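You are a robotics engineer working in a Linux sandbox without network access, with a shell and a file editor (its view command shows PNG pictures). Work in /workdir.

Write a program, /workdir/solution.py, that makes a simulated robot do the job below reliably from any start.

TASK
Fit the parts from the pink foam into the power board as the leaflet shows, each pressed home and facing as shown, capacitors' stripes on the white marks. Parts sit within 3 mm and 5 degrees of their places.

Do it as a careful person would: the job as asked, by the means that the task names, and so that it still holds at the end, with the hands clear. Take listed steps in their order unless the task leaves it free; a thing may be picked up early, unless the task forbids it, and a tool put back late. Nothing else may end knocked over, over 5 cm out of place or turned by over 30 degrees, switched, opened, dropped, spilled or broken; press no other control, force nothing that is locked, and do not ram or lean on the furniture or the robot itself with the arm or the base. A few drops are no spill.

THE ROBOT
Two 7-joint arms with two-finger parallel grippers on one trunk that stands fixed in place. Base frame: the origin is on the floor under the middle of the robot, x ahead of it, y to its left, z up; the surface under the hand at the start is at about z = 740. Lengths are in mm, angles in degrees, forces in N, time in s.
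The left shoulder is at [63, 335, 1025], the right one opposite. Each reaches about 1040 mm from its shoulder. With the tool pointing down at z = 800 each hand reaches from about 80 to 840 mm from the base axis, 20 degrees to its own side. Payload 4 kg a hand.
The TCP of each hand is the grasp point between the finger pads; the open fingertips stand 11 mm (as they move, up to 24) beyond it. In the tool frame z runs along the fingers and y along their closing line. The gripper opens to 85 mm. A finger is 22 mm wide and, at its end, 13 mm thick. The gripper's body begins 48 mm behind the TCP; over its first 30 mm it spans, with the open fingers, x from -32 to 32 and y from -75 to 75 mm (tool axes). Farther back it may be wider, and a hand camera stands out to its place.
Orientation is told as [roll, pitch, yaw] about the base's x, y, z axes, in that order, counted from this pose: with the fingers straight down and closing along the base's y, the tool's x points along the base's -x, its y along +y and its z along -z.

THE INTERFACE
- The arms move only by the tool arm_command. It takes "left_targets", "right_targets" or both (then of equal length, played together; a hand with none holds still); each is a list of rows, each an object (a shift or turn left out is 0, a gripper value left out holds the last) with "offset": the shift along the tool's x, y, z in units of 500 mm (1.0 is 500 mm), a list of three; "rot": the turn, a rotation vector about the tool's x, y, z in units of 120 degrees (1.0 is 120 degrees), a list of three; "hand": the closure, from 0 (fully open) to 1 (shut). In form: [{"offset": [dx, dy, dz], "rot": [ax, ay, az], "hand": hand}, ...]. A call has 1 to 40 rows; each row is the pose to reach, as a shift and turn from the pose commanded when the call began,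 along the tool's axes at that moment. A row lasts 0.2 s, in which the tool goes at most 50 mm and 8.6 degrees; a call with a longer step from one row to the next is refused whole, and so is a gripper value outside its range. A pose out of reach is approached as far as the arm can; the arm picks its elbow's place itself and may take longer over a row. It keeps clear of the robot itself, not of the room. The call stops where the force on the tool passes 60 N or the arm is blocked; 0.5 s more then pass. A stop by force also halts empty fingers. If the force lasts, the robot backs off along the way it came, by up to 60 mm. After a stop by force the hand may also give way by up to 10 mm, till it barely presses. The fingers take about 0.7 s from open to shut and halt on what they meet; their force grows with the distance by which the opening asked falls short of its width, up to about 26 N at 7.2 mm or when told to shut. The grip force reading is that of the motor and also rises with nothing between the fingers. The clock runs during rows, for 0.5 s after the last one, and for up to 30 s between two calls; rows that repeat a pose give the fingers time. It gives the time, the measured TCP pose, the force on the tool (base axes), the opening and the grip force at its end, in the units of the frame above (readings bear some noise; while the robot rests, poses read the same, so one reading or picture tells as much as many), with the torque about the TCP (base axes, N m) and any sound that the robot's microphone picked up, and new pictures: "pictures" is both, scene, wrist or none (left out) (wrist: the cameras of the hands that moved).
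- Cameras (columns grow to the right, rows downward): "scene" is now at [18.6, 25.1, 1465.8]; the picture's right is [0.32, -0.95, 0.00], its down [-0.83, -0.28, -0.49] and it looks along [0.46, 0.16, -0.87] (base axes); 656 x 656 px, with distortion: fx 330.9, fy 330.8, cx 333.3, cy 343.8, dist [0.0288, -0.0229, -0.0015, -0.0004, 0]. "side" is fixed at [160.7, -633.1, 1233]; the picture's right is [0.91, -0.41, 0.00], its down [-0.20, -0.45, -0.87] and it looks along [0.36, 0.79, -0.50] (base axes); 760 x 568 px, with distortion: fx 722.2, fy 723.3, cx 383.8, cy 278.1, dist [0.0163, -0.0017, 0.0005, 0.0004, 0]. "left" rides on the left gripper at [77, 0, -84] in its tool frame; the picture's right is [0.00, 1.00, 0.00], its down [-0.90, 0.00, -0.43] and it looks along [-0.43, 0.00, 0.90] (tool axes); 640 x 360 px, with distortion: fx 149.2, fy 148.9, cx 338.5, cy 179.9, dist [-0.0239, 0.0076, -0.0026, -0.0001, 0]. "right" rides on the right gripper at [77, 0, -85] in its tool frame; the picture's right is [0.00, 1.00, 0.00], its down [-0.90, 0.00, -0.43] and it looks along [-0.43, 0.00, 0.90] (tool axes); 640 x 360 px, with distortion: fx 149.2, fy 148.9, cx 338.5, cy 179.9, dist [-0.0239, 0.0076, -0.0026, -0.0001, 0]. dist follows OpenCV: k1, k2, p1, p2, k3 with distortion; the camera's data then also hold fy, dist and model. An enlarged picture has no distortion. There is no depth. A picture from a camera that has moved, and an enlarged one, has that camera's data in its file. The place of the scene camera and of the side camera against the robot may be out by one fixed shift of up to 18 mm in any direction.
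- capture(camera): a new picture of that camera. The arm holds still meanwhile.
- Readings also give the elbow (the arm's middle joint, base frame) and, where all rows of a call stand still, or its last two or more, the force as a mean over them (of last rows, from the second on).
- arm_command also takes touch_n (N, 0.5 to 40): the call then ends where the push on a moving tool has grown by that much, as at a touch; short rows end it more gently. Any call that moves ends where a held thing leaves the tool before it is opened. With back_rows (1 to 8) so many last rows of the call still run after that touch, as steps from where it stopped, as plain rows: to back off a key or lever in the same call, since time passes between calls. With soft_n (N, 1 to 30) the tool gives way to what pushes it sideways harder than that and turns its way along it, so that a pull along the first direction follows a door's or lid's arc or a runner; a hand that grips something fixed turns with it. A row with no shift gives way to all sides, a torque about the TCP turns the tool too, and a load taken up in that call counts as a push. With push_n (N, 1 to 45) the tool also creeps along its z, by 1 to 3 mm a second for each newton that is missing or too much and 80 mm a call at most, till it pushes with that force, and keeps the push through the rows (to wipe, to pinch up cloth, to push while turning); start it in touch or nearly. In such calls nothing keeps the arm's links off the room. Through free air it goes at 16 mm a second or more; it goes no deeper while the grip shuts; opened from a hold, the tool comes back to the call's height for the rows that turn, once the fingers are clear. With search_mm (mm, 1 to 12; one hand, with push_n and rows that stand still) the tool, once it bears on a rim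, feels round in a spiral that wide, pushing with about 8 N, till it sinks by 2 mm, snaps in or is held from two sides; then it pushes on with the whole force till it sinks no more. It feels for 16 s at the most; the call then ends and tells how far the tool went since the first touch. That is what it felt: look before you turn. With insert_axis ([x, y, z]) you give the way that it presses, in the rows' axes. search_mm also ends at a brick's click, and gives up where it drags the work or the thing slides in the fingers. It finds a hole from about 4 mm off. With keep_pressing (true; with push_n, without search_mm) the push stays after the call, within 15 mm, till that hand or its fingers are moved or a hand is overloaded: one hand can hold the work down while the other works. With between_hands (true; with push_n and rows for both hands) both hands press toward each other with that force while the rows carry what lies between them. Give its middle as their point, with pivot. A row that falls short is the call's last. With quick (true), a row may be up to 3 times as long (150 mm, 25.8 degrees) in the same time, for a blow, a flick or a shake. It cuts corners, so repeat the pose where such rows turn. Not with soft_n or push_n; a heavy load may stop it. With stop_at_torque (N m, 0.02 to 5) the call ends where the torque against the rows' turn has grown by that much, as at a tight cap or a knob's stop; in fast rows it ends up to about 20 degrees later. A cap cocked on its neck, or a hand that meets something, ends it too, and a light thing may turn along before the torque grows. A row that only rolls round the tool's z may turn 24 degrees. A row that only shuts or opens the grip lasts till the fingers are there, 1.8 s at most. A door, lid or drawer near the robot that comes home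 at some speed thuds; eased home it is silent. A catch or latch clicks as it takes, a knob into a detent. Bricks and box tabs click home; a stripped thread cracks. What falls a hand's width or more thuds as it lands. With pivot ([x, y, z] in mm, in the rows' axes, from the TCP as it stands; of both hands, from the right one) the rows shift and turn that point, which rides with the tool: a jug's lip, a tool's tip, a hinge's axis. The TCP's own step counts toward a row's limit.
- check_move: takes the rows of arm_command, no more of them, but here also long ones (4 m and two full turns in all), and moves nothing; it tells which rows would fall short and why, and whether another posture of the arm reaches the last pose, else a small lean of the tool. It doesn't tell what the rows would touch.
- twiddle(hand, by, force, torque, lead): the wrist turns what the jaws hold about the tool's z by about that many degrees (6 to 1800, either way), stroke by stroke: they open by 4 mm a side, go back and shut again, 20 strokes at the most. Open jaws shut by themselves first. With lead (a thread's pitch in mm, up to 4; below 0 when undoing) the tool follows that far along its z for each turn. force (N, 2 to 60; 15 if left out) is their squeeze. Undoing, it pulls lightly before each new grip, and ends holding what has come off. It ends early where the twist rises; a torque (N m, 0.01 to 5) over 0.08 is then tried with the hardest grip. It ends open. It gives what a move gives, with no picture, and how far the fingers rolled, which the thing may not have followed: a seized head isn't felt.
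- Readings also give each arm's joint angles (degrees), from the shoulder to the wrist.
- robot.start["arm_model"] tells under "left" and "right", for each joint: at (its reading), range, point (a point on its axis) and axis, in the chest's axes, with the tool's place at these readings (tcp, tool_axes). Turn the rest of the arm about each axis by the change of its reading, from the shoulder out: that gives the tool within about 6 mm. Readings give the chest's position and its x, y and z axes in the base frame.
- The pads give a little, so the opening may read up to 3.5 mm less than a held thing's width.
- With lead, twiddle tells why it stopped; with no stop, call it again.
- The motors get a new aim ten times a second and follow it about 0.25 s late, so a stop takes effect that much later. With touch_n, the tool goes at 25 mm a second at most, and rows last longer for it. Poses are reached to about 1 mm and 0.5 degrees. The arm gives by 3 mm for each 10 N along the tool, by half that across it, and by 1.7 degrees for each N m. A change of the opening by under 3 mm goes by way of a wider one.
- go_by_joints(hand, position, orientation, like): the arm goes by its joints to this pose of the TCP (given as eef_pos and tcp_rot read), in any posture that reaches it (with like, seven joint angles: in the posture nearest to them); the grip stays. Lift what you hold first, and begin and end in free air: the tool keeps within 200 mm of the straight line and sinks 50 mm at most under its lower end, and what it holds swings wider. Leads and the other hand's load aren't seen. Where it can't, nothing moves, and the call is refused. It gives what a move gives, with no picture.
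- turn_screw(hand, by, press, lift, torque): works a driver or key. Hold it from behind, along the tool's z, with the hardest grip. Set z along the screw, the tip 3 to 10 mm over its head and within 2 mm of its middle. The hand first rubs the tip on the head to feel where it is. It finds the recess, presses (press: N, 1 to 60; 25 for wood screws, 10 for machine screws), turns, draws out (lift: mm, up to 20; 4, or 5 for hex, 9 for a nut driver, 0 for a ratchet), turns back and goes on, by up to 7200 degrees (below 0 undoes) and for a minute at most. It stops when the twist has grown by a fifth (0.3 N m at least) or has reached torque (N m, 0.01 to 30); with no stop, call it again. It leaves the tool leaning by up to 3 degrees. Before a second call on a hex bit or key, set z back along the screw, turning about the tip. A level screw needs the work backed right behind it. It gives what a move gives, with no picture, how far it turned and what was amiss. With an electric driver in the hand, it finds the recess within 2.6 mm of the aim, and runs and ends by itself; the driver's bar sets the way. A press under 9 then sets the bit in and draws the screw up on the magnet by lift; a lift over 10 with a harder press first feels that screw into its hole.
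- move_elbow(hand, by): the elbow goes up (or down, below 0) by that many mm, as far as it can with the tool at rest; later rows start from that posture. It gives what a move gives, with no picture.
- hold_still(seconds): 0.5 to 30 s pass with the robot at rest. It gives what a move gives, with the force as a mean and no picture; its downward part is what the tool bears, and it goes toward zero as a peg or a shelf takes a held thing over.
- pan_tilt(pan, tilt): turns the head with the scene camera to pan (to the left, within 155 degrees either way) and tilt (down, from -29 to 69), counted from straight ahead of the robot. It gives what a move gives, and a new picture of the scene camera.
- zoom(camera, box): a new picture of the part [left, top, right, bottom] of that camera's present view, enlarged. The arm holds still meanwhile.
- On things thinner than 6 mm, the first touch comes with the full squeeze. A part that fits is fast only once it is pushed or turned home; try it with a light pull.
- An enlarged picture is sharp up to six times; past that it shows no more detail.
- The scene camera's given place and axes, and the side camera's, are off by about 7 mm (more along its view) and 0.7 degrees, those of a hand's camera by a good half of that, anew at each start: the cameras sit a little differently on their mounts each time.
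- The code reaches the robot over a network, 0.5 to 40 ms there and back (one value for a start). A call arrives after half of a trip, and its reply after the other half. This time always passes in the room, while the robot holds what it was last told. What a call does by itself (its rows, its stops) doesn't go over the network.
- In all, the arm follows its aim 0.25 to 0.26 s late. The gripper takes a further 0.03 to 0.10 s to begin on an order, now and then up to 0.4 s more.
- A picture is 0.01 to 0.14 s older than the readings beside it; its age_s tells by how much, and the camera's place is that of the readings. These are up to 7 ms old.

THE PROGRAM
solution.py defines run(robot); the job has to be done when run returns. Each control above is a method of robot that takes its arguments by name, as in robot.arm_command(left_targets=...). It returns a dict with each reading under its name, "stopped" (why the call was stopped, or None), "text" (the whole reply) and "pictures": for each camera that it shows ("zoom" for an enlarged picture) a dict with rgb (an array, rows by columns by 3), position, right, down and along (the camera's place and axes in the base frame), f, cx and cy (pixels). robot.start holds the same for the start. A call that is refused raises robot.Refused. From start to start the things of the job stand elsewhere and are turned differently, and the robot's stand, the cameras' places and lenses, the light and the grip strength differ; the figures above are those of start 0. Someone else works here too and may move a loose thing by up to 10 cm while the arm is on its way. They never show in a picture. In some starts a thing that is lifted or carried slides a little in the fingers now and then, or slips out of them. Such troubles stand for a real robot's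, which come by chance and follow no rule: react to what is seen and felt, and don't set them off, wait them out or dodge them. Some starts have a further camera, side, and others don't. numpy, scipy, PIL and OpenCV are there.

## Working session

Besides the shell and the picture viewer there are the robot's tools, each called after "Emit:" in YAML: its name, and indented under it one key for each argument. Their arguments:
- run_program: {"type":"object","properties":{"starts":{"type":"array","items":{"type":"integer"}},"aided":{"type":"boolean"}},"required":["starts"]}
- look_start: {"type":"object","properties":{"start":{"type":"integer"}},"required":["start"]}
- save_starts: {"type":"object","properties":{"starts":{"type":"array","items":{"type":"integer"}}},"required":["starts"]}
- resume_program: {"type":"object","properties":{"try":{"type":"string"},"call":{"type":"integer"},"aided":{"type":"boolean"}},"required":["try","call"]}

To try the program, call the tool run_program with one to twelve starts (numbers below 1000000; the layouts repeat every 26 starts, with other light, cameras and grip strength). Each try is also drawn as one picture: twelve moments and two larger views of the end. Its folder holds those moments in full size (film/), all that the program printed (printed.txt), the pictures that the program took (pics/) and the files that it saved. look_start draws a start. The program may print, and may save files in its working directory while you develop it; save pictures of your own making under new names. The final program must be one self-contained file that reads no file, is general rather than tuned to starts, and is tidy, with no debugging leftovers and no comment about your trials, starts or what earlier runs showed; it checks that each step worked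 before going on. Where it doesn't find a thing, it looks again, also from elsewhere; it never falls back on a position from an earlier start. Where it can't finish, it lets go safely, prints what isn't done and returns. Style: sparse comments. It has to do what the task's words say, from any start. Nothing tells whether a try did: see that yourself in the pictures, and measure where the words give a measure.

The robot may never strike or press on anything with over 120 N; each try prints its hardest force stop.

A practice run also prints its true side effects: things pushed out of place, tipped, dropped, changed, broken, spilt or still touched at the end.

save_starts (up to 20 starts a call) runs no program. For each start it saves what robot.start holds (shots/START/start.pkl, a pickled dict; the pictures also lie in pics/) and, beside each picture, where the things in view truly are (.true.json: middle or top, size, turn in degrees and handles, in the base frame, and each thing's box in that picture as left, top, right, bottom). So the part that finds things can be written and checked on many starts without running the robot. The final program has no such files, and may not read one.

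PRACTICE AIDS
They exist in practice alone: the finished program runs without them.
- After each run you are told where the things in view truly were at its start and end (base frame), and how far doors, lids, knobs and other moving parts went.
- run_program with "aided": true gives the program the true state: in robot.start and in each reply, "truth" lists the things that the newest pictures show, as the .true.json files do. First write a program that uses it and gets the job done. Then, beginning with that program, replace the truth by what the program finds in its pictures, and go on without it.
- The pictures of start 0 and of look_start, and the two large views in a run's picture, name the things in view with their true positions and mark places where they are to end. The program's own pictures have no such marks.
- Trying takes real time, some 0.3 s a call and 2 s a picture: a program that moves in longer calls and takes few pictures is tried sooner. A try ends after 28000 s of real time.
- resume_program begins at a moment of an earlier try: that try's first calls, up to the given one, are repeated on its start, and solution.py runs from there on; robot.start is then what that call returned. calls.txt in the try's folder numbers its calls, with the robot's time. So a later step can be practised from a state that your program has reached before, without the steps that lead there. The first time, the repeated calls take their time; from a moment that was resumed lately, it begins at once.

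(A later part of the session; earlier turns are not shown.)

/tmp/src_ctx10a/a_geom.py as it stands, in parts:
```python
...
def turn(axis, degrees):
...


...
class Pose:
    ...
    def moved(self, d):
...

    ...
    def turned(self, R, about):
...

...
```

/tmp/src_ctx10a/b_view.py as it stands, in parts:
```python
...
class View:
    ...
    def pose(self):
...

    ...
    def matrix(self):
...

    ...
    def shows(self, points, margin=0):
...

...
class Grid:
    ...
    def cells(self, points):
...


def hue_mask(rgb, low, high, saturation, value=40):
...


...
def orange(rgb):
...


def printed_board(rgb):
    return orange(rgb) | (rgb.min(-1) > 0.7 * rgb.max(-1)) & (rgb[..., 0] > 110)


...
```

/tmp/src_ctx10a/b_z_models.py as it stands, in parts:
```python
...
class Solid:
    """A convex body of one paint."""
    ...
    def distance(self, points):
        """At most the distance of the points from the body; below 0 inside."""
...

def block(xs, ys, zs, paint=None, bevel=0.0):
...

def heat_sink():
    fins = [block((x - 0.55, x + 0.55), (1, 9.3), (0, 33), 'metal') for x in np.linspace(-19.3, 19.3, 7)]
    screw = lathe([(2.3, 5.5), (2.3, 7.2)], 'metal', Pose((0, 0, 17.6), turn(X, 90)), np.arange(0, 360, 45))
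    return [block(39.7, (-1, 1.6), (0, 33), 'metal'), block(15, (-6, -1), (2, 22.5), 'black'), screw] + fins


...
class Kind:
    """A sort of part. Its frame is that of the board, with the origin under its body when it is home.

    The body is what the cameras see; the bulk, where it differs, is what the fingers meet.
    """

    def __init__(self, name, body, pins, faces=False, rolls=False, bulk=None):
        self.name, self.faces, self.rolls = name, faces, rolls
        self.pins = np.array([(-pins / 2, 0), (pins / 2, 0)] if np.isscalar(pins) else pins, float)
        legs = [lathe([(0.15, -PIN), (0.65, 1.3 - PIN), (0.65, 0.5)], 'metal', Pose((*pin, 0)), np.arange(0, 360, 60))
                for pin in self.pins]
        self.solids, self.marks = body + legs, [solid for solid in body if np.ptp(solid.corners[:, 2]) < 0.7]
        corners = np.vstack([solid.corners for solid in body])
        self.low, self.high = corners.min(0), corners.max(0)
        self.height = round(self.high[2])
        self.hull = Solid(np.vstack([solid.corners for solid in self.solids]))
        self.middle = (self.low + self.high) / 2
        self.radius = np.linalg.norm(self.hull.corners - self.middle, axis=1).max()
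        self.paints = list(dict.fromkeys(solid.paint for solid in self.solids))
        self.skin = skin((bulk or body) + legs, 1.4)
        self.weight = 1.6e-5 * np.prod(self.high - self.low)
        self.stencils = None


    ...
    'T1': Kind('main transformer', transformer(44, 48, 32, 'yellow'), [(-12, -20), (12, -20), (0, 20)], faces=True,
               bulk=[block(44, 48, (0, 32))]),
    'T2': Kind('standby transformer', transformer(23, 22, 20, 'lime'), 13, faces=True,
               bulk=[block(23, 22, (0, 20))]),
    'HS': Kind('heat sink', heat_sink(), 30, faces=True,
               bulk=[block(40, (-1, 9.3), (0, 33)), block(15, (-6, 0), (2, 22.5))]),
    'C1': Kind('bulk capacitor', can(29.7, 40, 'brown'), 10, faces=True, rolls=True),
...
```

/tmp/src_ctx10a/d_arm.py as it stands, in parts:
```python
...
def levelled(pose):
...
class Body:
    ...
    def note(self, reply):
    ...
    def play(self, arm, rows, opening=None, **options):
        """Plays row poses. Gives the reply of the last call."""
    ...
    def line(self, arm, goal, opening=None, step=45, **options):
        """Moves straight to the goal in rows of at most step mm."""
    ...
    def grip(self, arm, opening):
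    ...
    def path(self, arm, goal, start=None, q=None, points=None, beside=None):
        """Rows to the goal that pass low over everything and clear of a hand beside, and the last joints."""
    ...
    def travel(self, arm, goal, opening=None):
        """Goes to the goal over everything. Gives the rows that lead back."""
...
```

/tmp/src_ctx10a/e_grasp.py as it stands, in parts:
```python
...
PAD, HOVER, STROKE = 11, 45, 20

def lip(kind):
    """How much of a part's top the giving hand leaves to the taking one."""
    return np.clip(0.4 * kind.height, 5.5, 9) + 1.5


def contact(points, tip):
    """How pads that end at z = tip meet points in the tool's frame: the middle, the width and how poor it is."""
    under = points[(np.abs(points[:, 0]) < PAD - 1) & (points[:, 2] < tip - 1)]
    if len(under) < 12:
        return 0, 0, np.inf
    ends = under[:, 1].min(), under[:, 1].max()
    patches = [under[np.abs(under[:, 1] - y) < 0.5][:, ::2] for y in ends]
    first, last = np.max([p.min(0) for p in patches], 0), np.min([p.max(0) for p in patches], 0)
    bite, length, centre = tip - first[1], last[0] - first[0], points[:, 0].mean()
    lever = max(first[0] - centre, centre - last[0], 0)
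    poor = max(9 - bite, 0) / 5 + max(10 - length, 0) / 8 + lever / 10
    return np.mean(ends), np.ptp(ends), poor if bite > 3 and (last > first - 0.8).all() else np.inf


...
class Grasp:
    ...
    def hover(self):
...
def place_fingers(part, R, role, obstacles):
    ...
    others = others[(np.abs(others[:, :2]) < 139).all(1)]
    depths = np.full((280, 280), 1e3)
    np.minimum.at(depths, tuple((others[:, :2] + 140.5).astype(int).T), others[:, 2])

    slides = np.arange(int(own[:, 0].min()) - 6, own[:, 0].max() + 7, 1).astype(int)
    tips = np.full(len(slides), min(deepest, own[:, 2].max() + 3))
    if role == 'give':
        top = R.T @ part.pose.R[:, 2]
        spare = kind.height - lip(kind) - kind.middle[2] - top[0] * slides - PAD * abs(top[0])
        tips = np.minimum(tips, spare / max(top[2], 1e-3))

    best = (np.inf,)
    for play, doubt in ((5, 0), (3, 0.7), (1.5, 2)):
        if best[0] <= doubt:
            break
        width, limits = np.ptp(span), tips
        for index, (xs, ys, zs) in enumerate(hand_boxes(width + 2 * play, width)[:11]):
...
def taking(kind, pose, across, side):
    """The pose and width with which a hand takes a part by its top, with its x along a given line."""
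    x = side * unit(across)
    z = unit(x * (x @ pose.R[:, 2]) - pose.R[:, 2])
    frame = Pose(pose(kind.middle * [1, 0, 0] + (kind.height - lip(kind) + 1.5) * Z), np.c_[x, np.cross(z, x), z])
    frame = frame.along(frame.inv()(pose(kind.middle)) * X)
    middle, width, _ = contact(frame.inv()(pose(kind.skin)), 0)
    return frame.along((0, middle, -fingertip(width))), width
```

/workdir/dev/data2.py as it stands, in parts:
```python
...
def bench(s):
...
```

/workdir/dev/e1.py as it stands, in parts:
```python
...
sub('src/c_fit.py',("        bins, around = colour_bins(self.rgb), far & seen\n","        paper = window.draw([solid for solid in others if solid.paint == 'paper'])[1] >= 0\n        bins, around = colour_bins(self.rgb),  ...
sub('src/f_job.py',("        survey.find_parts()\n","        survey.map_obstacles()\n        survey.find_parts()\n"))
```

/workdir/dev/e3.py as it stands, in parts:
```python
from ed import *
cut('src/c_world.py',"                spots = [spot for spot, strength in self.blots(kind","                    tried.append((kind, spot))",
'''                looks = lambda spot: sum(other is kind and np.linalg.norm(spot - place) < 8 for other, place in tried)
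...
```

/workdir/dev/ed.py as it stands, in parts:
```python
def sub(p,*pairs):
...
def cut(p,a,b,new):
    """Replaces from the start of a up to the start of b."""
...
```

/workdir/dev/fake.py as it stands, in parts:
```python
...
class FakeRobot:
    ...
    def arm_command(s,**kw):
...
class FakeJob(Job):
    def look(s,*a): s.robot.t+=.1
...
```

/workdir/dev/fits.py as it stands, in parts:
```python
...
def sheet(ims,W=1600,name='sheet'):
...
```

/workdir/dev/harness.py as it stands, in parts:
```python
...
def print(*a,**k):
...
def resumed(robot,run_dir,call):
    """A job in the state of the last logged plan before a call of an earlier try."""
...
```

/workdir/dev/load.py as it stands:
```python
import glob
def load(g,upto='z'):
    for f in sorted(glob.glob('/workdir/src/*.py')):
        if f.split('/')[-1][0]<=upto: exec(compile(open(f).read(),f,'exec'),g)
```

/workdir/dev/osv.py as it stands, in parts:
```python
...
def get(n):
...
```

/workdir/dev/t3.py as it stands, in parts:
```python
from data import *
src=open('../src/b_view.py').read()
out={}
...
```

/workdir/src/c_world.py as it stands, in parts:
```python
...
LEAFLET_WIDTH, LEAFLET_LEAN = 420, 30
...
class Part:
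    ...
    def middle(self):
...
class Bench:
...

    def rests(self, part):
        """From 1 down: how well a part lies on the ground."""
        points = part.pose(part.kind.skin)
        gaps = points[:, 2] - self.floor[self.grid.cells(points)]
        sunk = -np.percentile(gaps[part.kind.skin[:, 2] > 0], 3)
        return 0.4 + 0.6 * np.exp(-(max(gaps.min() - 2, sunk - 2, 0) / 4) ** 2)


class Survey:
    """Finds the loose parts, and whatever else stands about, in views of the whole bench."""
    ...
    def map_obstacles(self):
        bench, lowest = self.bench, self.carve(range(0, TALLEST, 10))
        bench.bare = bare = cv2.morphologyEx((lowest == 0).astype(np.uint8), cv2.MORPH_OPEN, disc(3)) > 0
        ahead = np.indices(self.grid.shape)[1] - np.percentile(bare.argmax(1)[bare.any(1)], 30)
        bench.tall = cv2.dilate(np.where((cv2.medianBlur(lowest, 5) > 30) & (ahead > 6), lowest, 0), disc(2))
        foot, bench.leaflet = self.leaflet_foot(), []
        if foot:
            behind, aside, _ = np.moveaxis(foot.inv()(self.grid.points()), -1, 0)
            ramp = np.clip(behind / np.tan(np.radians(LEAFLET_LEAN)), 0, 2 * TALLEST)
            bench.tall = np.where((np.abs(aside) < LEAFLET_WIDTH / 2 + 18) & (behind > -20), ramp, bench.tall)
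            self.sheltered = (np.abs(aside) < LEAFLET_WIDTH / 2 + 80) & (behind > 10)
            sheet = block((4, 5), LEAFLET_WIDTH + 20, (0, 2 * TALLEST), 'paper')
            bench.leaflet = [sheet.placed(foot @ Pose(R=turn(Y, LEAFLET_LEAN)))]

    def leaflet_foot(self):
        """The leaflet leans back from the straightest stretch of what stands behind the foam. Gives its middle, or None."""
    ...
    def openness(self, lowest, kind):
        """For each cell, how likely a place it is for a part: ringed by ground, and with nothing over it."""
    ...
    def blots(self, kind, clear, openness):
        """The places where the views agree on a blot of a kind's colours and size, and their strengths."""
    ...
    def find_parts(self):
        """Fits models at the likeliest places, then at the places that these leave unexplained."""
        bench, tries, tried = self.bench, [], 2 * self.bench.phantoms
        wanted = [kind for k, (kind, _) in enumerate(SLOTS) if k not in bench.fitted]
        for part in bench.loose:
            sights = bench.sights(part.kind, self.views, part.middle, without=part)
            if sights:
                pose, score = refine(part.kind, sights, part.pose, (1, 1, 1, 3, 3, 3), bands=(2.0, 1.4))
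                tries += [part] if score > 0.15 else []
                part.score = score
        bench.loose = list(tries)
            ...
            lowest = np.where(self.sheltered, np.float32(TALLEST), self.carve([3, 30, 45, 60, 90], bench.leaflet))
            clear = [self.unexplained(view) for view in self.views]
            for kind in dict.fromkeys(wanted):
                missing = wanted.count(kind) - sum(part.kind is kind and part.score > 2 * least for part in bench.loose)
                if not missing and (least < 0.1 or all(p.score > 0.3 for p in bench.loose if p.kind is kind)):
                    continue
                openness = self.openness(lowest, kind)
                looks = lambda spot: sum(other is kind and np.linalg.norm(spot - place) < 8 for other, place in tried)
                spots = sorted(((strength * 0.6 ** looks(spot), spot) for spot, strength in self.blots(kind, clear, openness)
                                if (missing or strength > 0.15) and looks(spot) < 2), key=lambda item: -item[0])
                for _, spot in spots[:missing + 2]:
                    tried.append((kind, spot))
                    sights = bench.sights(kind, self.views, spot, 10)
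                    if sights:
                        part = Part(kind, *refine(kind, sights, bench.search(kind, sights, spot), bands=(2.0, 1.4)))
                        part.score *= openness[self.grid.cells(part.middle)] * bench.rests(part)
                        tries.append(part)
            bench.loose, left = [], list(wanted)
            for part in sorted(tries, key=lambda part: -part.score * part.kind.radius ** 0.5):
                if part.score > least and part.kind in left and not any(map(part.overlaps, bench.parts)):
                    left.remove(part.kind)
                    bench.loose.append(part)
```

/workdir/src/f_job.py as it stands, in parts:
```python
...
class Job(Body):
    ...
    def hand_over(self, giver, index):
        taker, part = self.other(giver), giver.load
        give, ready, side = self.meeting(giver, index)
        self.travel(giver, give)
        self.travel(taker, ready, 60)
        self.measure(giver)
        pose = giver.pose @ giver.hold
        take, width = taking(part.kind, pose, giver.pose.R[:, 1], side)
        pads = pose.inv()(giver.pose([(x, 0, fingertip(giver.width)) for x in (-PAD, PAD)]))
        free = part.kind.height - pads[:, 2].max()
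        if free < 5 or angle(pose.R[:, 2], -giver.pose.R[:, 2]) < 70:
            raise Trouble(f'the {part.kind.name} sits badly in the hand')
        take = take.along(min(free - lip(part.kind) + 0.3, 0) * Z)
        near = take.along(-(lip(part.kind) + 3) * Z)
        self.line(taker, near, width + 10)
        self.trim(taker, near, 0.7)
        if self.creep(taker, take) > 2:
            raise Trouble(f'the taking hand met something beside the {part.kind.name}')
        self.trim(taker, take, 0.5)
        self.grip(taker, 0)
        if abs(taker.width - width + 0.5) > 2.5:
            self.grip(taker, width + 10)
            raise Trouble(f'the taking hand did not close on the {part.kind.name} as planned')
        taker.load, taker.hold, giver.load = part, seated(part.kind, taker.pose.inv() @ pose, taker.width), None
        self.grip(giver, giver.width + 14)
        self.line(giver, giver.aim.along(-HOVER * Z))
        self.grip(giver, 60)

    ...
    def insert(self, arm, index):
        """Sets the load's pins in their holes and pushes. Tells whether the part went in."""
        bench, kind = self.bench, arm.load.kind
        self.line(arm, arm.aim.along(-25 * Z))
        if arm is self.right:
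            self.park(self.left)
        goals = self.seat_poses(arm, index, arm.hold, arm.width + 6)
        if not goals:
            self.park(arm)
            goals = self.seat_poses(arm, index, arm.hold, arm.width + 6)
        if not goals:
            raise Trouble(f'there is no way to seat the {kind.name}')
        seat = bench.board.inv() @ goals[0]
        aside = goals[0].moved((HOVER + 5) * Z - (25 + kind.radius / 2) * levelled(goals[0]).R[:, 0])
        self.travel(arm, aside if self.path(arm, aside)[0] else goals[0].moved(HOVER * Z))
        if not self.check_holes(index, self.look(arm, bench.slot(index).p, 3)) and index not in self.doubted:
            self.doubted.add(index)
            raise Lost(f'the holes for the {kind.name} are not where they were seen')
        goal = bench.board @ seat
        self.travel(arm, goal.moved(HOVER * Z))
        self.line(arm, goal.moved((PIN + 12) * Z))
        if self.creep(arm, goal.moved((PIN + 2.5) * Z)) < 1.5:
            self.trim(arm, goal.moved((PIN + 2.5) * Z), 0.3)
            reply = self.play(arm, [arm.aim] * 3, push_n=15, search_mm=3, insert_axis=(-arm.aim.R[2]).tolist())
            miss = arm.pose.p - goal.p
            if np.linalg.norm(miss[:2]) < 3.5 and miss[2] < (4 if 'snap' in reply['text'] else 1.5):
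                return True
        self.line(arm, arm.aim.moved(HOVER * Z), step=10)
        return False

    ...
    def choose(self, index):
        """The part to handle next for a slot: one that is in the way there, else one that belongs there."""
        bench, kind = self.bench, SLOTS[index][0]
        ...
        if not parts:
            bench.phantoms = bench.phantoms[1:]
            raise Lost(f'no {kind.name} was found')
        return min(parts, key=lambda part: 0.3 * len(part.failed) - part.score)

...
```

```bash
cd /workdir; cat > dev/e4.py <<'E'
from ed import *
sub('src/b_view.py',("    return orange(rgb) | (rgb.min(-1)","    return hue_mask(rgb, 22, 48, 50, 70) | (rgb.min(-1)"))
sub('src/b_z_models.py',
 ("def heat_sink():","def transformer_bulk(width, depth, height):\n    return [block(0.72 * width, depth, (0, height)), block(width, 0.5 * depth, (0, 0.885 * height))]\n\n\ndef heat_sink():"),
 ("bulk=[block(44, 48, (0, 32))])","bulk=transformer_bulk(44, 48, 32))"),
 ("bulk=[block(23, 22, (0, 20))])","bulk=transformer_bulk(23, 22, 20))"),
 ("    The body is what the cameras see; the bulk, where it differs, is what the fingers meet.\n","    The body is what the cameras see; the bulk, where it differs, is what the fingers meet. The lip is how\n    much of its top the giving hand leaves to the taking one.\n"),
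 ("rolls=False, bulk=None):","rolls=False, bulk=None, lip=None):"),
 ("        self.hull = Solid(","        self.lip = lip or np.clip(0.4 * self.height, 5.5, 9) + 1.5\n        self.hull = Solid("),
 ("heat_sink(), 30, faces=True,\n","heat_sink(), 30, faces=True, lip=8,\n"))
cut('src/e_grasp.py','def lip(kind):','def contact(','')
sub('src/e_grasp.py',("kind.height - lip(kind) - kind.middle[2]","kind.height - kind.lip - kind.middle[2]"),("(kind.height - lip(kind) + 1.5)","(kind.height - kind.lip + 1.5)"),
 ("poor = max(9 - bite, 0) / 5 + ","poor = max(9 - bite, 0) / 5 + 1.5 * max(5.5 - bite, 0) + "))
sub('src/f_job.py',("free - lip(part.kind) + 0.3","free - part.kind.lip + 0.3"),("-(lip(part.kind) + 3)","-(part.kind.lip + 3)"),
 ("""        aside = goals[0].moved((HOVER + 5) * Z - (25 + kind.radius / 2) * levelled(goals[0]).R[:, 0])
        self.travel(arm, aside if self.path(arm, aside)[0] else goals[0].moved(HOVER * Z))
""","""        hover, aside = goals[0].moved(HOVER * Z), 25 + kind.radius / 2
        stands = (hover.moved(levelled(hover).R @ shift) for shift in ((-aside, 0, -5), (0, aside, -5), (0, -aside, -5), (0, 0, -60)))
        self.travel(arm, next((stand for stand in stands if self.path(arm, stand)[0]), hover))
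"""))
sub('src/c_world.py',
 ("bench, tries, tried = self.bench, [], 2 * self.bench.phantoms","bench, tries, tried = self.bench, [], []"),
 ("part.score *= openness[self.grid.cells(part.middle)] * bench.rests(part)","part.score *= openness[self.grid.cells(part.middle)] * bench.rests(part) * bench.credit(kind, part.middle)"),
 ("spots = sorted(((strength * 0.6 ** looks(spot), spot) for spot, strength in self.blots(kind, clear, openness)\n","spots = sorted(((strength * 0.6 ** looks(spot) * bench.credit(kind, spot), spot)\n                                for spot, strength in self.blots(kind, clear, openness)\n"),
 ("    def rests(self, part):","    def credit(self, kind, spot):\n        \"\"\"From 1 down: halved for each time that such a part was sought there in vain.\"\"\"\n        return 0.5 ** sum(other is kind and np.linalg.norm(spot - place) < 6 + kind.radius / 2 for other, place in self.phantoms)\n\n    def rests(self, part):"),
 ("        return 0.4 + 0.6 * np.exp(","        sunk = max([sunk] + [-np.percentile(sheet.distance(points), 5) - 3 for sheet in self.leaflet])\n        return 0.4 + 0.6 * np.exp("),
 ("sheet = block((4, 5), LEAFLET_WIDTH","sheet = block((4, 50), LEAFLET_WIDTH"))
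sub('src/f_job.py',("            bench.phantoms = bench.phantoms[1:]\n",""))
E
dev/py e4.py; grep -n "lip(" src/*.py dev/harness.py dev/fake.py
cat > solution.py <<'E'
import sys; sys.path.insert(0,'/workdir/dev')
from harness import *
import harness
def run(robot):
    job,part=harness.resumed(robot,'023_start17',318); L,R=job.arms
    def probe(tag):
        f=job.robot.last_force if 0 else L.force
        job.robot.capture(camera='scene'); T=list(job.robot.truth); job.look(L,part.middle,3); T+=job.robot.truth
        T={t['name'][:4]:np.r_[t['centre'],t['yaw']] for t in T if t['name'][:4]=='rect' or np.linalg.norm((np.array(t['centre'])-part.middle)[:2])<30}
        print(tag,L.pose.p,'w',L.width,'F %.1f'%f,'R %.1f'%R.force,*T.values(),flush=True)
    probe('0')
    job.play(L,[L.aim.moved(8*Z)]); probe('quick')
    job.grip(L,32); probe('open')
    job.line(L,L.aim.moved(-8*Z)); job.grip(L,0); probe('shut')
    pivot=part.pose.p.copy(); start=L.aim
    for a in (12,-12,0):
        job.line(L,start.turned(turn(Z,a),pivot).moved(2*Z),touch_n=30); probe('twist %d'%a)
    job.grip(L,32); job.line(L,start); job.grip(L,0); probe('shut')
    for s in (1,-1):
        axis=start.R[:,0]; edge=pivot+s*11*np.cross(axis,Z)
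        for a in (6,12,18):
            job.line(L,start.turned(turn(axis,s*a),edge),touch_n=30); probe('tilt %d'%(s*a))
        job.grip(L,34); job.line(L,start); job.grip(L,0); probe('shut')
E
```

```text
src/a_geom.py:53:    return np.degrees(np.arccos(np.clip(unit(a) @ unit(b), -1, 1)))
src/b_view.py:104:        return np.clip(index[..., 1], 0, self.shape[0] - 1), np.clip(index[..., 0], 0, self.shape[1] - 1)
src/b_view.py:156:    best = np.clip(1 - near ** 2, 0, 1).sum(1).argmax()
src/b_z_models.py:123:        self.lip = lip or np.clip(0.4 * self.height, 5.5, 9) + 1.5
src/c_fit.py:11:    coarse = (np.sqrt(np.clip(rgb, 0, 255) + 20.0) * 2.9 - 12.9).astype(np.int32)
src/c_fit.py:25:    matt = shade * colour * np.exp(tint * np.clip(1.6 - shade, 0.5, 1.2))
src/c_fit.py:72:                low, high = np.clip(uv.min(0), 0, n).astype(int), np.clip(uv.max(0) + 1, 0, n).astype(int)
src/c_fit.py:159:        edges = np.vstack([across.max(0)[None], (across - np.roll(across, SLANTS // 2, 0)).clip(0)])
src/c_fit.py:180:        v = np.clip(q[:, 1] / q[:, 2], 0, self.window.size - 1) + channel * self.window.size
src/c_fit.py:303:            ridges = np.clip(blur(grey, 0.5 * scale) - blur(grey, 0.12 * scale), -0.1, 0.1)
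src/c_fit.py:323:    shakes = RANDOM.normal(size=(3, 6)).clip(-1.5, 1.5) * spread
src/c_world.py:50:        tries.append((np.abs(depths - sides).min(1).clip(max=3).sum(), yaw, sides))
src/c_world.py:129:        costs = 0.3 * np.maximum(np.maximum(own, other), 600) + 3 * np.abs(own - own.clip(300, 640)) + 20 * (edge < 0)
src/c_world.py:176:        return pose.moved(np.clip(self.floor[self.grid.cells(points)].min() - points[:, 2].min(), 0, 2) * Z)
src/c_world.py:237:            ramp = np.clip(behind / np.tan(np.radians(LEAFLET_LEAN)), 0, 2 * TALLEST)
src/c_world.py:277:        table = [likeness(np.s_[:], paints, self.background).clip(0, 1) for paints in (kind.paints[:1], kind.paints)]
src/c_world.py:284:            contrast = (blur(share, wide) - blur(share, 3 * wide)).clip(0)
src/d_arm.py:229:            near = levelled(pose).moved(unit(out) * np.clip(np.linalg.norm(out), 400, 560) - out)
src/d_arm.py:288:        centre = np.clip(np.array([arm.camera['cx'], arm.camera['cy']]) + arm.camera['f'] * np.array(centre), half, size - half)
src/f_job.py:273:            self.play(arm, [arm.aim.moved(way * (3 if pull < SLACK else np.clip(0.4 * (strength - pull), -1, 2.5)))])
src/f_job.py:317:                                                          np.linspace(0, np.clip(level, -45, 45), 5), range(-180, 180, 30)):
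dev/harness.py:80:    cv2.imwrite('relief_%04d.png'%S.n,np.rot90(np.clip((b.relief()-b.table)*1.5,0,255).astype(np.uint8),1)[:,::-1])
dev/harness.py:83:    with open('plans.pkl','ab') as f: pickle.dump(dict(n=S.n,foam=(b.foam.p,b.foam.R),size=b.foam_size,board=(b.board.p,b.board.R),table=b.table,tall=cv2.imencode('.png',np.clip(b.tall,0,255).astype(np.uint8))[1],
```

Emit:
resume_program:
  try: "023_start17"
  call: 318
  aided: true

```text
start 17: the program ran to its end; ended at 415 s after 54 calls; force stops 0; side effects: pb tray is still touched; picture: runs/025_start17/film.png
truly, at the start (base frame, mm): bare power board middle [417.0, 298.0, 755.0], turned -90.0 degrees; mains connector middle [277.0, -125.0, 745.0], turned -44.0 degrees; output connector middle [542.0, -167.0, 745.0], turned 74.0 degrees; mains capacitor middle [403.0, 37.0, 759.0], turned -81.0 degrees; mains capacitor middle [589.0, -214.0, 745.0], turned -98.0 degrees; film capacitor middle [288.0, -67.0, 744.0], turned 136.0 degrees; relay middle [476.0, 91.0, 747.0], turned 126.0 degrees; rectifier middle [443.0, -45.0, 760.0], turned -90.0 degrees; electrolytic capacitor middle [541.0, 105.0, 747.0], turned -78.0 degrees; electrolytic capacitor middle [279.0, 70.0, 747.0], turned 74.0 degrees; electrolytic capacitor middle [575.0, 9.0, 748.0], turned 89.0 degrees; electrolytic capacitor middle [444.0, -248.0, 748.0], turned -93.0 degrees; electrolytic capacitor middle [586.0, 114.0, 748.0], turned 18.0 degrees; line choke middle [575.0, -62.0, 749.0], turned 151.0 degrees; line choke middle [303.0, -13.0, 749.0], turned -87.0 degrees; standby transformer middle [262.0, 145.0, 751.0], turned 119.0 degrees
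truly, at the end (base frame, mm): bare power board middle [417.0, 298.0, 755.0], turned -90.0 degrees; mains connector middle [355.0, 401.0, 773.0], turned -90.0 degrees; output connector middle [437.0, 194.0, 773.0], turned -90.0 degrees; mains capacitor middle [428.0, 12.0, 759.0], turned -87.0 degrees; mains capacitor middle [589.0, -214.0, 745.0], turned -98.0 degrees; film capacitor middle [397.0, 348.0, 775.0], turned 90.0 degrees; relay middle [476.0, 91.0, 747.0], turned 126.0 degrees; rectifier middle [454.0, -76.0, 760.0], turned -100.0 degrees; electrolytic capacitor middle [541.0, 105.0, 747.0], turned -78.0 degrees; electrolytic capacitor middle [279.0, 70.0, 747.0], turned 74.0 degrees; electrolytic capacitor middle [575.0, 9.0, 748.0], turned 89.0 degrees; electrolytic capacitor middle [444.0, -248.0, 748.0], turned -93.0 degrees; electrolytic capacitor middle [586.0, 114.0, 748.0], turned 18.0 degrees; line choke middle [583.0, -67.0, 749.0], turned 159.0 degrees; line choke middle [303.0, -13.0, 749.0], turned -87.0 degrees; standby transformer middle [262.0, 145.0, 751.0], turned 119.0 degrees
0 [404.4  38.8 785.9] w 21.9 F 0.8 R 14.6 [402.  38. 759. -80.] [442. -43. 760. -89.]
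quick [403.7  38.9 790.2] w 21.9 F 9.4 R 15.0 [401.  39. 760. -80.] [443. -42. 760. -90.]
open [404.1  38.7 790.7] w 32.0 F 0.8 R 13.9 [403.  39. 759. -78.] [444. -42. 760. -90.]
shut [404.9  39.2 785.7] w 22.3 F 3.2 R 13.0 [402.  39. 759. -80.] [444. -42. 760. -90.]
twist 12 [402.5  38.  787. ] w 22.8 F 2.2 R 15.9 [400.  37. 759. -75.] [446. -41. 760. -87.]
twist -12 [407.8  40.  787.8] w 22.4 F 2.9 R 14.0 [405.  40. 759. -89.] [443. -42. 760. -91.]
twist 0 [406.   40.4 787.8] w 22.1 F 5.9 R 14.0 [403.  40. 759. -80.] [443. -42. 760. -91.]
shut [401.6  39.3 784.6] w 21.8 F 4.4 R 14.0 [404.  39. 759. -81.] [443. -42. 760. -91.]
tilt 6 [402.6  40.9 784.7] w 22.8 F 4.9 R 14.2 [405.  39. 759. -81.] [444. -42. 760. -91.]
tilt 12 [403.2  43.9 786.8] w 23.3 F 4.1 R 15.6 [405.  39. 759. -81.] [444. -42. 760. -91.]
tilt 18 [402.9  46.8 787.9] w 23.3 F 6.0 R 15.7 [405.  40. 759. -81.] [444. -42. 760. -91.]
shut [405.7  36.5 794.2] w 0.0 F 20.3 R 15.0 [418.  28. 759. -87.] [448. -58. 760. -99.]
tilt -6 [405.9  33.4 795.2] w 0.0 F 4.4 R 0.5 [418.  28. 759. -87.] [448. -58. 760. -99.]
tilt -12 [407.7  30.4 794.9] w 0.0 F 20.3 R 0.9 [424.  28. 759. -89.] [ 452.  -59.  760. -100.]
tilt -18 [408.1  27.8 794.7] w 0.0 F 37.0 R 0.8 [424.  28. 759. -89.] [ 452.  -59.  760. -100.]
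shut [401.6  38.  776.7] w 0.3 F 17.0 R 0.6 [ 454.  -76.  760. -100.]
```

```bash
cd /workdir; cat > solution.py <<'E'
import sys; sys.path.insert(0,'/workdir/dev')
from harness import *
import harness
def run(robot):
    job,part=harness.resumed(robot,'023_start17',318); L,R=job.arms
    def truth():
        job.robot.capture(camera='scene'); T=list(job.robot.truth); job.look(L,part.middle,3); T+=job.robot.truth
        return {t['name'][:4]:np.r_[t['centre'],t['yaw']] for t in T if t['name'][:4]=='rect' or np.linalg.norm((np.array(t['centre'])-part.middle)[:2])<30}
    F=lambda r: np.array(r['left_ft_force'])
    job.grip(L,30); low=Pose([*L.pose.p[:2],779.5],L.aim.R)
    for k,rise in enumerate((8,8,11,11,11,11,14,14)):
        job.line(L,low); job.grip(L,0); a=L.pose.p[2]
        try: r=job.play(L,[L.aim.moved(rise*Z)],soft=None) if 0 else job.play(L,[L.aim.moved(rise*Z)])
        except Trouble as e: print(e); break
        f,b,w=F(r),L.pose.p[2],L.width
        job.grip(L,30); T=truth(); print(rise,a,b,w,f,'R %.0f'%R.force,*T.values(),flush=True)
        low.p[:2]=T['main'][:2]
        if T['main'][2]>764: break
E
```

```text
(no output)
```

Emit:
resume_program:
  try: "023_start17"
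  call: 318
  aided: true

```text
start 17: the program crashed; ended at 421 s after 40 calls; force stops 0; side effects: pb tray is still touched; picture: runs/026_start17/film.png
truly, at the start (base frame, mm): bare power board middle [417.0, 298.0, 755.0], turned -90.0 degrees; mains connector middle [277.0, -125.0, 745.0], turned -44.0 degrees; output connector middle [542.0, -167.0, 745.0], turned 74.0 degrees; mains capacitor middle [403.0, 37.0, 759.0], turned -81.0 degrees; mains capacitor middle [589.0, -214.0, 745.0], turned -98.0 degrees; film capacitor middle [288.0, -67.0, 744.0], turned 136.0 degrees; relay middle [476.0, 91.0, 747.0], turned 126.0 degrees; rectifier middle [443.0, -45.0, 760.0], turned -90.0 degrees; electrolytic capacitor middle [541.0, 105.0, 747.0], turned -78.0 degrees; electrolytic capacitor middle [279.0, 70.0, 747.0], turned 74.0 degrees; electrolytic capacitor middle [575.0, 9.0, 748.0], turned 89.0 degrees; electrolytic capacitor middle [444.0, -248.0, 748.0], turned -93.0 degrees; electrolytic capacitor middle [586.0, 114.0, 748.0], turned 18.0 degrees; line choke middle [575.0, -62.0, 749.0], turned 151.0 degrees; line choke middle [303.0, -13.0, 749.0], turned -87.0 degrees; standby transformer middle [262.0, 145.0, 751.0], turned 119.0 degrees
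truly, at the end (base frame, mm): bare power board middle [417.0, 298.0, 755.0], turned -90.0 degrees; mains connector middle [355.0, 401.0, 773.0], turned -90.0 degrees; output connector middle [437.0, 194.0, 773.0], turned -90.0 degrees; mains capacitor middle [408.0, 39.0, 762.0], turned -80.0 degrees; mains capacitor middle [589.0, -214.0, 745.0], turned -98.0 degrees; film capacitor middle [397.0, 348.0, 775.0], turned 90.0 degrees; relay middle [476.0, 91.0, 747.0], turned 126.0 degrees; rectifier middle [450.0, -42.0, 762.0], turned -89.0 degrees; electrolytic capacitor middle [541.0, 105.0, 747.0], turned -78.0 degrees; electrolytic capacitor middle [279.0, 70.0, 747.0], turned 74.0 degrees; electrolytic capacitor middle [575.0, 9.0, 748.0], turned 89.0 degrees; electrolytic capacitor middle [444.0, -248.0, 748.0], turned -93.0 degrees; electrolytic capacitor middle [586.0, 114.0, 748.0], turned 18.0 degrees; line choke middle [576.0, -63.0, 749.0], turned 150.0 degrees; line choke middle [303.0, -13.0, 749.0], turned -87.0 degrees; standby transformer middle [262.0, 145.0, 751.0], turned 119.0 degrees
8 779.4 782.3 22.2 [  0.1   0.5 -13.6] R 14 [403.  39. 759. -78.] [443. -42. 760. -89.]
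8 785.1 786.9 22.2 [-1.4 -0.2 -9.8] R 14 [408.  41. 759. -80.] [447. -42. 760. -91.]
11 783.4 790.3 21.9 [ -3.5   0.4 -13. ] R 13 [410.  42. 759. -79.] [449. -40. 760. -90.]
11 782.8 789.3 22.0 [ -1.8   2.8 -11.3] R 14 [410.  40. 759. -79.] [450. -41. 760. -90.]
11 782.9 788.6 21.9 [  0.    2.6 -13.3] R 14 [409.  40. 759. -79.] [449. -41. 760. -90.]
11 783.3 788.7 21.8 [ -0.9   2.5 -10.2] R 14 [410.  39. 759. -79.] [450. -42. 760. -90.]
Traceback (most recent call last):
  File "solution.py", line 13, in run
    try: r=job.play(L,[L.aim.moved(rise*Z)],soft=None) if 0 else job.play(L,[L.aim.moved(rise*Z)])
                                                                 ~~~~~~~~^^^^^^^^^^^^^^^^^^^^^^^^^
  File "/workdir/src/d_arm.py", line 170, in play
    raise Trouble(f"the {arm.side} arm was held up: {reply['stopped']}")
harness.Trouble: the left arm was held up: None

During handling of the above exception, another exception occurred:

Traceback (most recent call last):
  File "solution.py", line 14, in run
    except Trouble as e: print(e); break
                         ~~~~~^^^
  File "/workdir/dev/harness.py", line 117, in print
    if k or not a[0].startswith('trying'): builtins.print(*a,**k)
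                ^^^^^^^^^^^^^^^
AttributeError: 'Trouble' object has no attribute 'startswith'
```

```bash
cd /workdir; cat > dev/wedge.py <<'E'
import sys; sys.path.insert(0,'/workdir/dev')
from harness import *
import harness, builtins
print=builtins.print
class W:
    def __init__(s,robot,run='023_start17',call=318):
        s.job,s.part=harness.resumed(robot,run,call); s.L,s.R=s.job.arms
    def truth(s,wrist=True):
        j=s.job; j.robot.capture(camera='left'); T=list(j.robot.truth)
        return {t['name'][:4]:np.r_[t['centre'],t['yaw']] for t in T if t['name'][:4]=='rect' or np.linalg.norm((np.array(t['centre'])-s.part.middle)[:2])<40}
    def raw(s,arm,rows,hand=None,**kw):
        """rows: world shifts from the commanded pose"""
        t=[dict(offset=(arm.pose.R.T@np.array(d,float)/500).tolist(),**({} if hand is None else {'hand':h})) for d,h in zip(rows,hand or [0]*99)]
        return s.job.note(s.job.robot.arm_command(**{arm.side+'_targets':t},**kw))
E
cat > solution.py <<'E'
import sys; sys.path.insert(0,'/workdir/dev')
from wedge import *
def run(robot):
    w=W(robot); job,L,R=w.job,w.L,w.R
    w.raw(R,[-4*Z]); job.grip(L,30); job.line(L,Pose([*L.pose.p[:2],779.5],L.aim.R)); op=1-28/85
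    for k in range(30):
        w.raw(L,[0*Z],[1]); a=L.pose.p.copy()
        r=w.raw(L,[4*Z,6*Z,8*Z,10*Z,11*Z,12*Z]); f,b=np.array(r['left_ft_force']),L.pose.p[2]
        w.raw(L,[0*Z],[op])
        if k%3==2:
            T=w.truth(); print(k,a,b,f,'R %.0f'%R.force,*T.values(),flush=True)
            if T['main'][2]>764: break
        w.raw(L,[-12*Z])
E
```

```text
(no output)
```

Emit:
resume_program:
  try: "023_start17"
  call: 318
  aided: true

```text
start 17: the program ran to its end; ended at 538 s after 133 calls; force stops 1, the hardest at 60 N; side effects: none; picture: runs/027_start17/film.png
truly, at the start (base frame, mm): bare power board middle [417.0, 298.0, 755.0], turned -90.0 degrees; mains connector middle [277.0, -125.0, 745.0], turned -44.0 degrees; output connector middle [542.0, -167.0, 745.0], turned 74.0 degrees; mains capacitor middle [403.0, 37.0, 759.0], turned -81.0 degrees; mains capacitor middle [589.0, -214.0, 745.0], turned -98.0 degrees; film capacitor middle [288.0, -67.0, 744.0], turned 136.0 degrees; relay middle [476.0, 91.0, 747.0], turned 126.0 degrees; rectifier middle [443.0, -45.0, 760.0], turned -90.0 degrees; electrolytic capacitor middle [541.0, 105.0, 747.0], turned -78.0 degrees; electrolytic capacitor middle [279.0, 70.0, 747.0], turned 74.0 degrees; electrolytic capacitor middle [575.0, 9.0, 748.0], turned 89.0 degrees; electrolytic capacitor middle [444.0, -248.0, 748.0], turned -93.0 degrees; electrolytic capacitor middle [586.0, 114.0, 748.0], turned 18.0 degrees; line choke middle [575.0, -62.0, 749.0], turned 151.0 degrees; line choke middle [303.0, -13.0, 749.0], turned -87.0 degrees; standby transformer middle [262.0, 145.0, 751.0], turned 119.0 degrees
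truly, at the end (base frame, mm): bare power board middle [417.0, 298.0, 755.0], turned -90.0 degrees; mains connector middle [355.0, 401.0, 773.0], turned -90.0 degrees; output connector middle [437.0, 194.0, 773.0], turned -90.0 degrees; mains capacitor middle [429.0, 32.0, 759.0], turned -80.0 degrees; mains capacitor middle [589.0, -214.0, 745.0], turned -98.0 degrees; film capacitor middle [397.0, 348.0, 775.0], turned 90.0 degrees; relay middle [476.0, 91.0, 747.0], turned 126.0 degrees; rectifier middle [465.0, -53.0, 760.0], turned -93.0 degrees; electrolytic capacitor middle [541.0, 105.0, 747.0], turned -78.0 degrees; electrolytic capacitor middle [279.0, 70.0, 747.0], turned 74.0 degrees; electrolytic capacitor middle [575.0, 9.0, 748.0], turned 89.0 degrees; electrolytic capacitor middle [444.0, -248.0, 748.0], turned -93.0 degrees; electrolytic capacitor middle [586.0, 114.0, 748.0], turned 18.0 degrees; line choke middle [583.0, -67.0, 749.0], turned 137.0 degrees; line choke middle [303.0, -13.0, 749.0], turned -87.0 degrees; standby transformer middle [262.0, 145.0, 751.0], turned 119.0 degrees
2 [403.5  39.9 778.8] 783.3 [  0.1   2.1 -20.6] R 25 [401.  40. 759. -78.] [442. -42. 760. -89.]
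5 [402.9  40.7 780.1] 785.5 [  0.4   4.2 -13.5] R 24 [400.  40. 759. -76.] [442. -40. 760. -88.]
8 [407.2  33.8 794.8] 795.1 [-0.6 -0.3  0.5] R 1 [409.  36. 759. -79.] [450. -45. 760. -88.]
11 [408.9  33.7 785. ] 795.9 [-0.1  0.2  1.1] R 1 [429.  32. 759. -80.] [465. -53. 760. -93.]
14 [407.3  34.6 784.4] 796.8 [ 0.5  0.2 -0.4] R 1 [429.  32. 759. -80.] [465. -53. 760. -93.]
17 [407.4  35.1 785.2] 796.6 [-0.4  0.1 -0.3] R 1 [429.  32. 759. -80.] [465. -53. 760. -93.]
20 [408.3  34.1 784.5] 796.6 [ 0.2 -0.2  1.3] R 0 [429.  32. 759. -80.] [465. -53. 760. -93.]
23 [408.8  35.3 783.5] 796.6 [-0.2  0.4 -0.1] R 1 [429.  32. 759. -80.] [465. -53. 760. -93.]
26 [407.4  34.1 784.7] 796.6 [-0.4  0.2  0.5] R 1 [429.  32. 759. -80.] [465. -53. 760. -93.]
29 [406.7  34.8 785.6] 796.6 [-0.1  0.5 -0.3] R 0 [429.  32. 759. -80.] [465. -53. 760. -93.]
```

```bash
cd /workdir; ls pics | head -40 | tr '\n' ' '; ls start0/pics; cat > dev/ends.py <<'E'
import cv2,glob,sys,numpy as np
fs=[f for r in sys.argv[1:] for f in sorted(glob.glob(f'/workdir/runs/{r}/end.jpg'),key=lambda f:int(f.split('start')[-1].split('/')[0]))]
ims=[]
for f in fs:
    im=cv2.resize(cv2.imread(f),(500,375),interpolation=cv2.INTER_AREA); cv2.putText(im,f.split('/')[-2][9:],(5,18),0,.6,(255,255,255),2); ims.append(im)
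ims+=[ims[0]*0]*(-len(ims)%4)
cv2.imwrite('/workdir/pics/t.png',np.vstack([np.hstack(ims[i:i+4]) for i in range(0,len(ims),4)]))
E
dev/py ends.py '023_start0' '023_start9' '023_start1[1-4]' '023_start2[135]'
```

```text
a.png b.png c.png mC1.png mHS.png mLF.png mT1.png mT2.png s1.png s10.png s13.png s15.png s16.png s19.png s2.png s20.png s21.png s22.png s24.png s9.png sheet.png side0.png side1.png sv0.jpg sv11.jpg sv12.jpg sv13.jpg sv14.jpg sv17.jpg sv18.jpg sv21.jpg sv23.jpg sv25.jpg sv5.jpg sv9.jpg t.png t11.png t14.png t51.png tmp.png 000_left.json
000_left.png
000_right.json
000_right.png
000_scene.json
000_scene.png
000_side.json
000_side.png
```

View /workdir/pics/t.png

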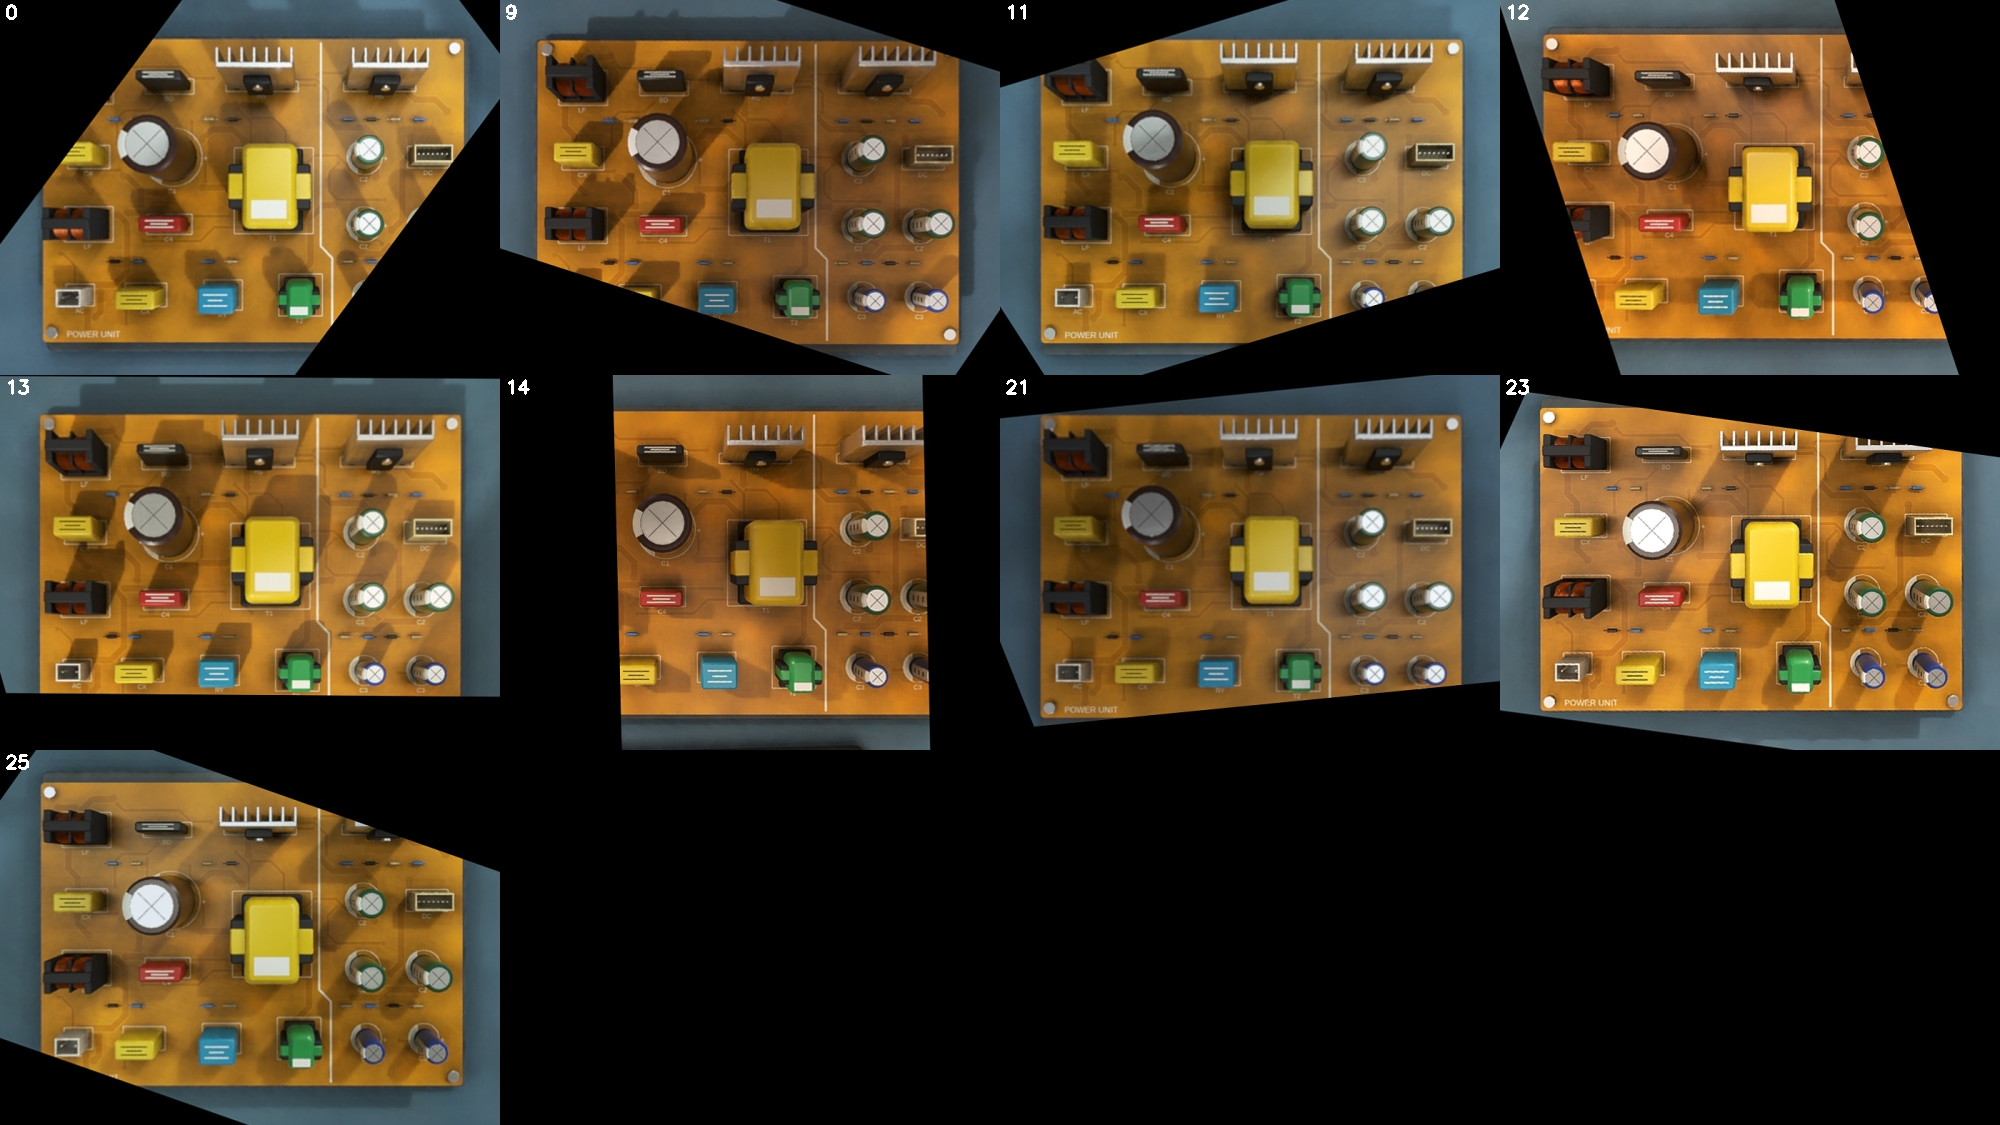

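```bash
cd /workdir; cat > dev/t77.py <<'E'
from osv import *
ims=[]
for n in (14,11):
    b,views,T,D=get(n); s=Survey(b,views); s.map_obstacles(); foot=s.leaflet_foot(); P=foot@Pose(R=turn(Y,30))
    for v in sorted(views,key=lambda v:-v.shows(P([(4,y,z) for y in (-200,-100,0,100,200) for z in(20,100,200)])).sum())[:1]:
        H=v.matrix@np.c_[np.r_[-P.R[:,1]/2.2,0],np.r_[-P.R[:,2]/2.2,0],np.r_[P((4,220,200)),1]]
        ims.append(cv2.warpPerspective(v.rgb,H,(970,440),flags=cv2.INTER_CUBIC|cv2.WARP_INVERSE_MAP)[...,::-1])
cv2.imwrite('/workdir/pics/t.png',np.hstack(ims))
E
dev/py t77.py
```

```text
(no output)
```

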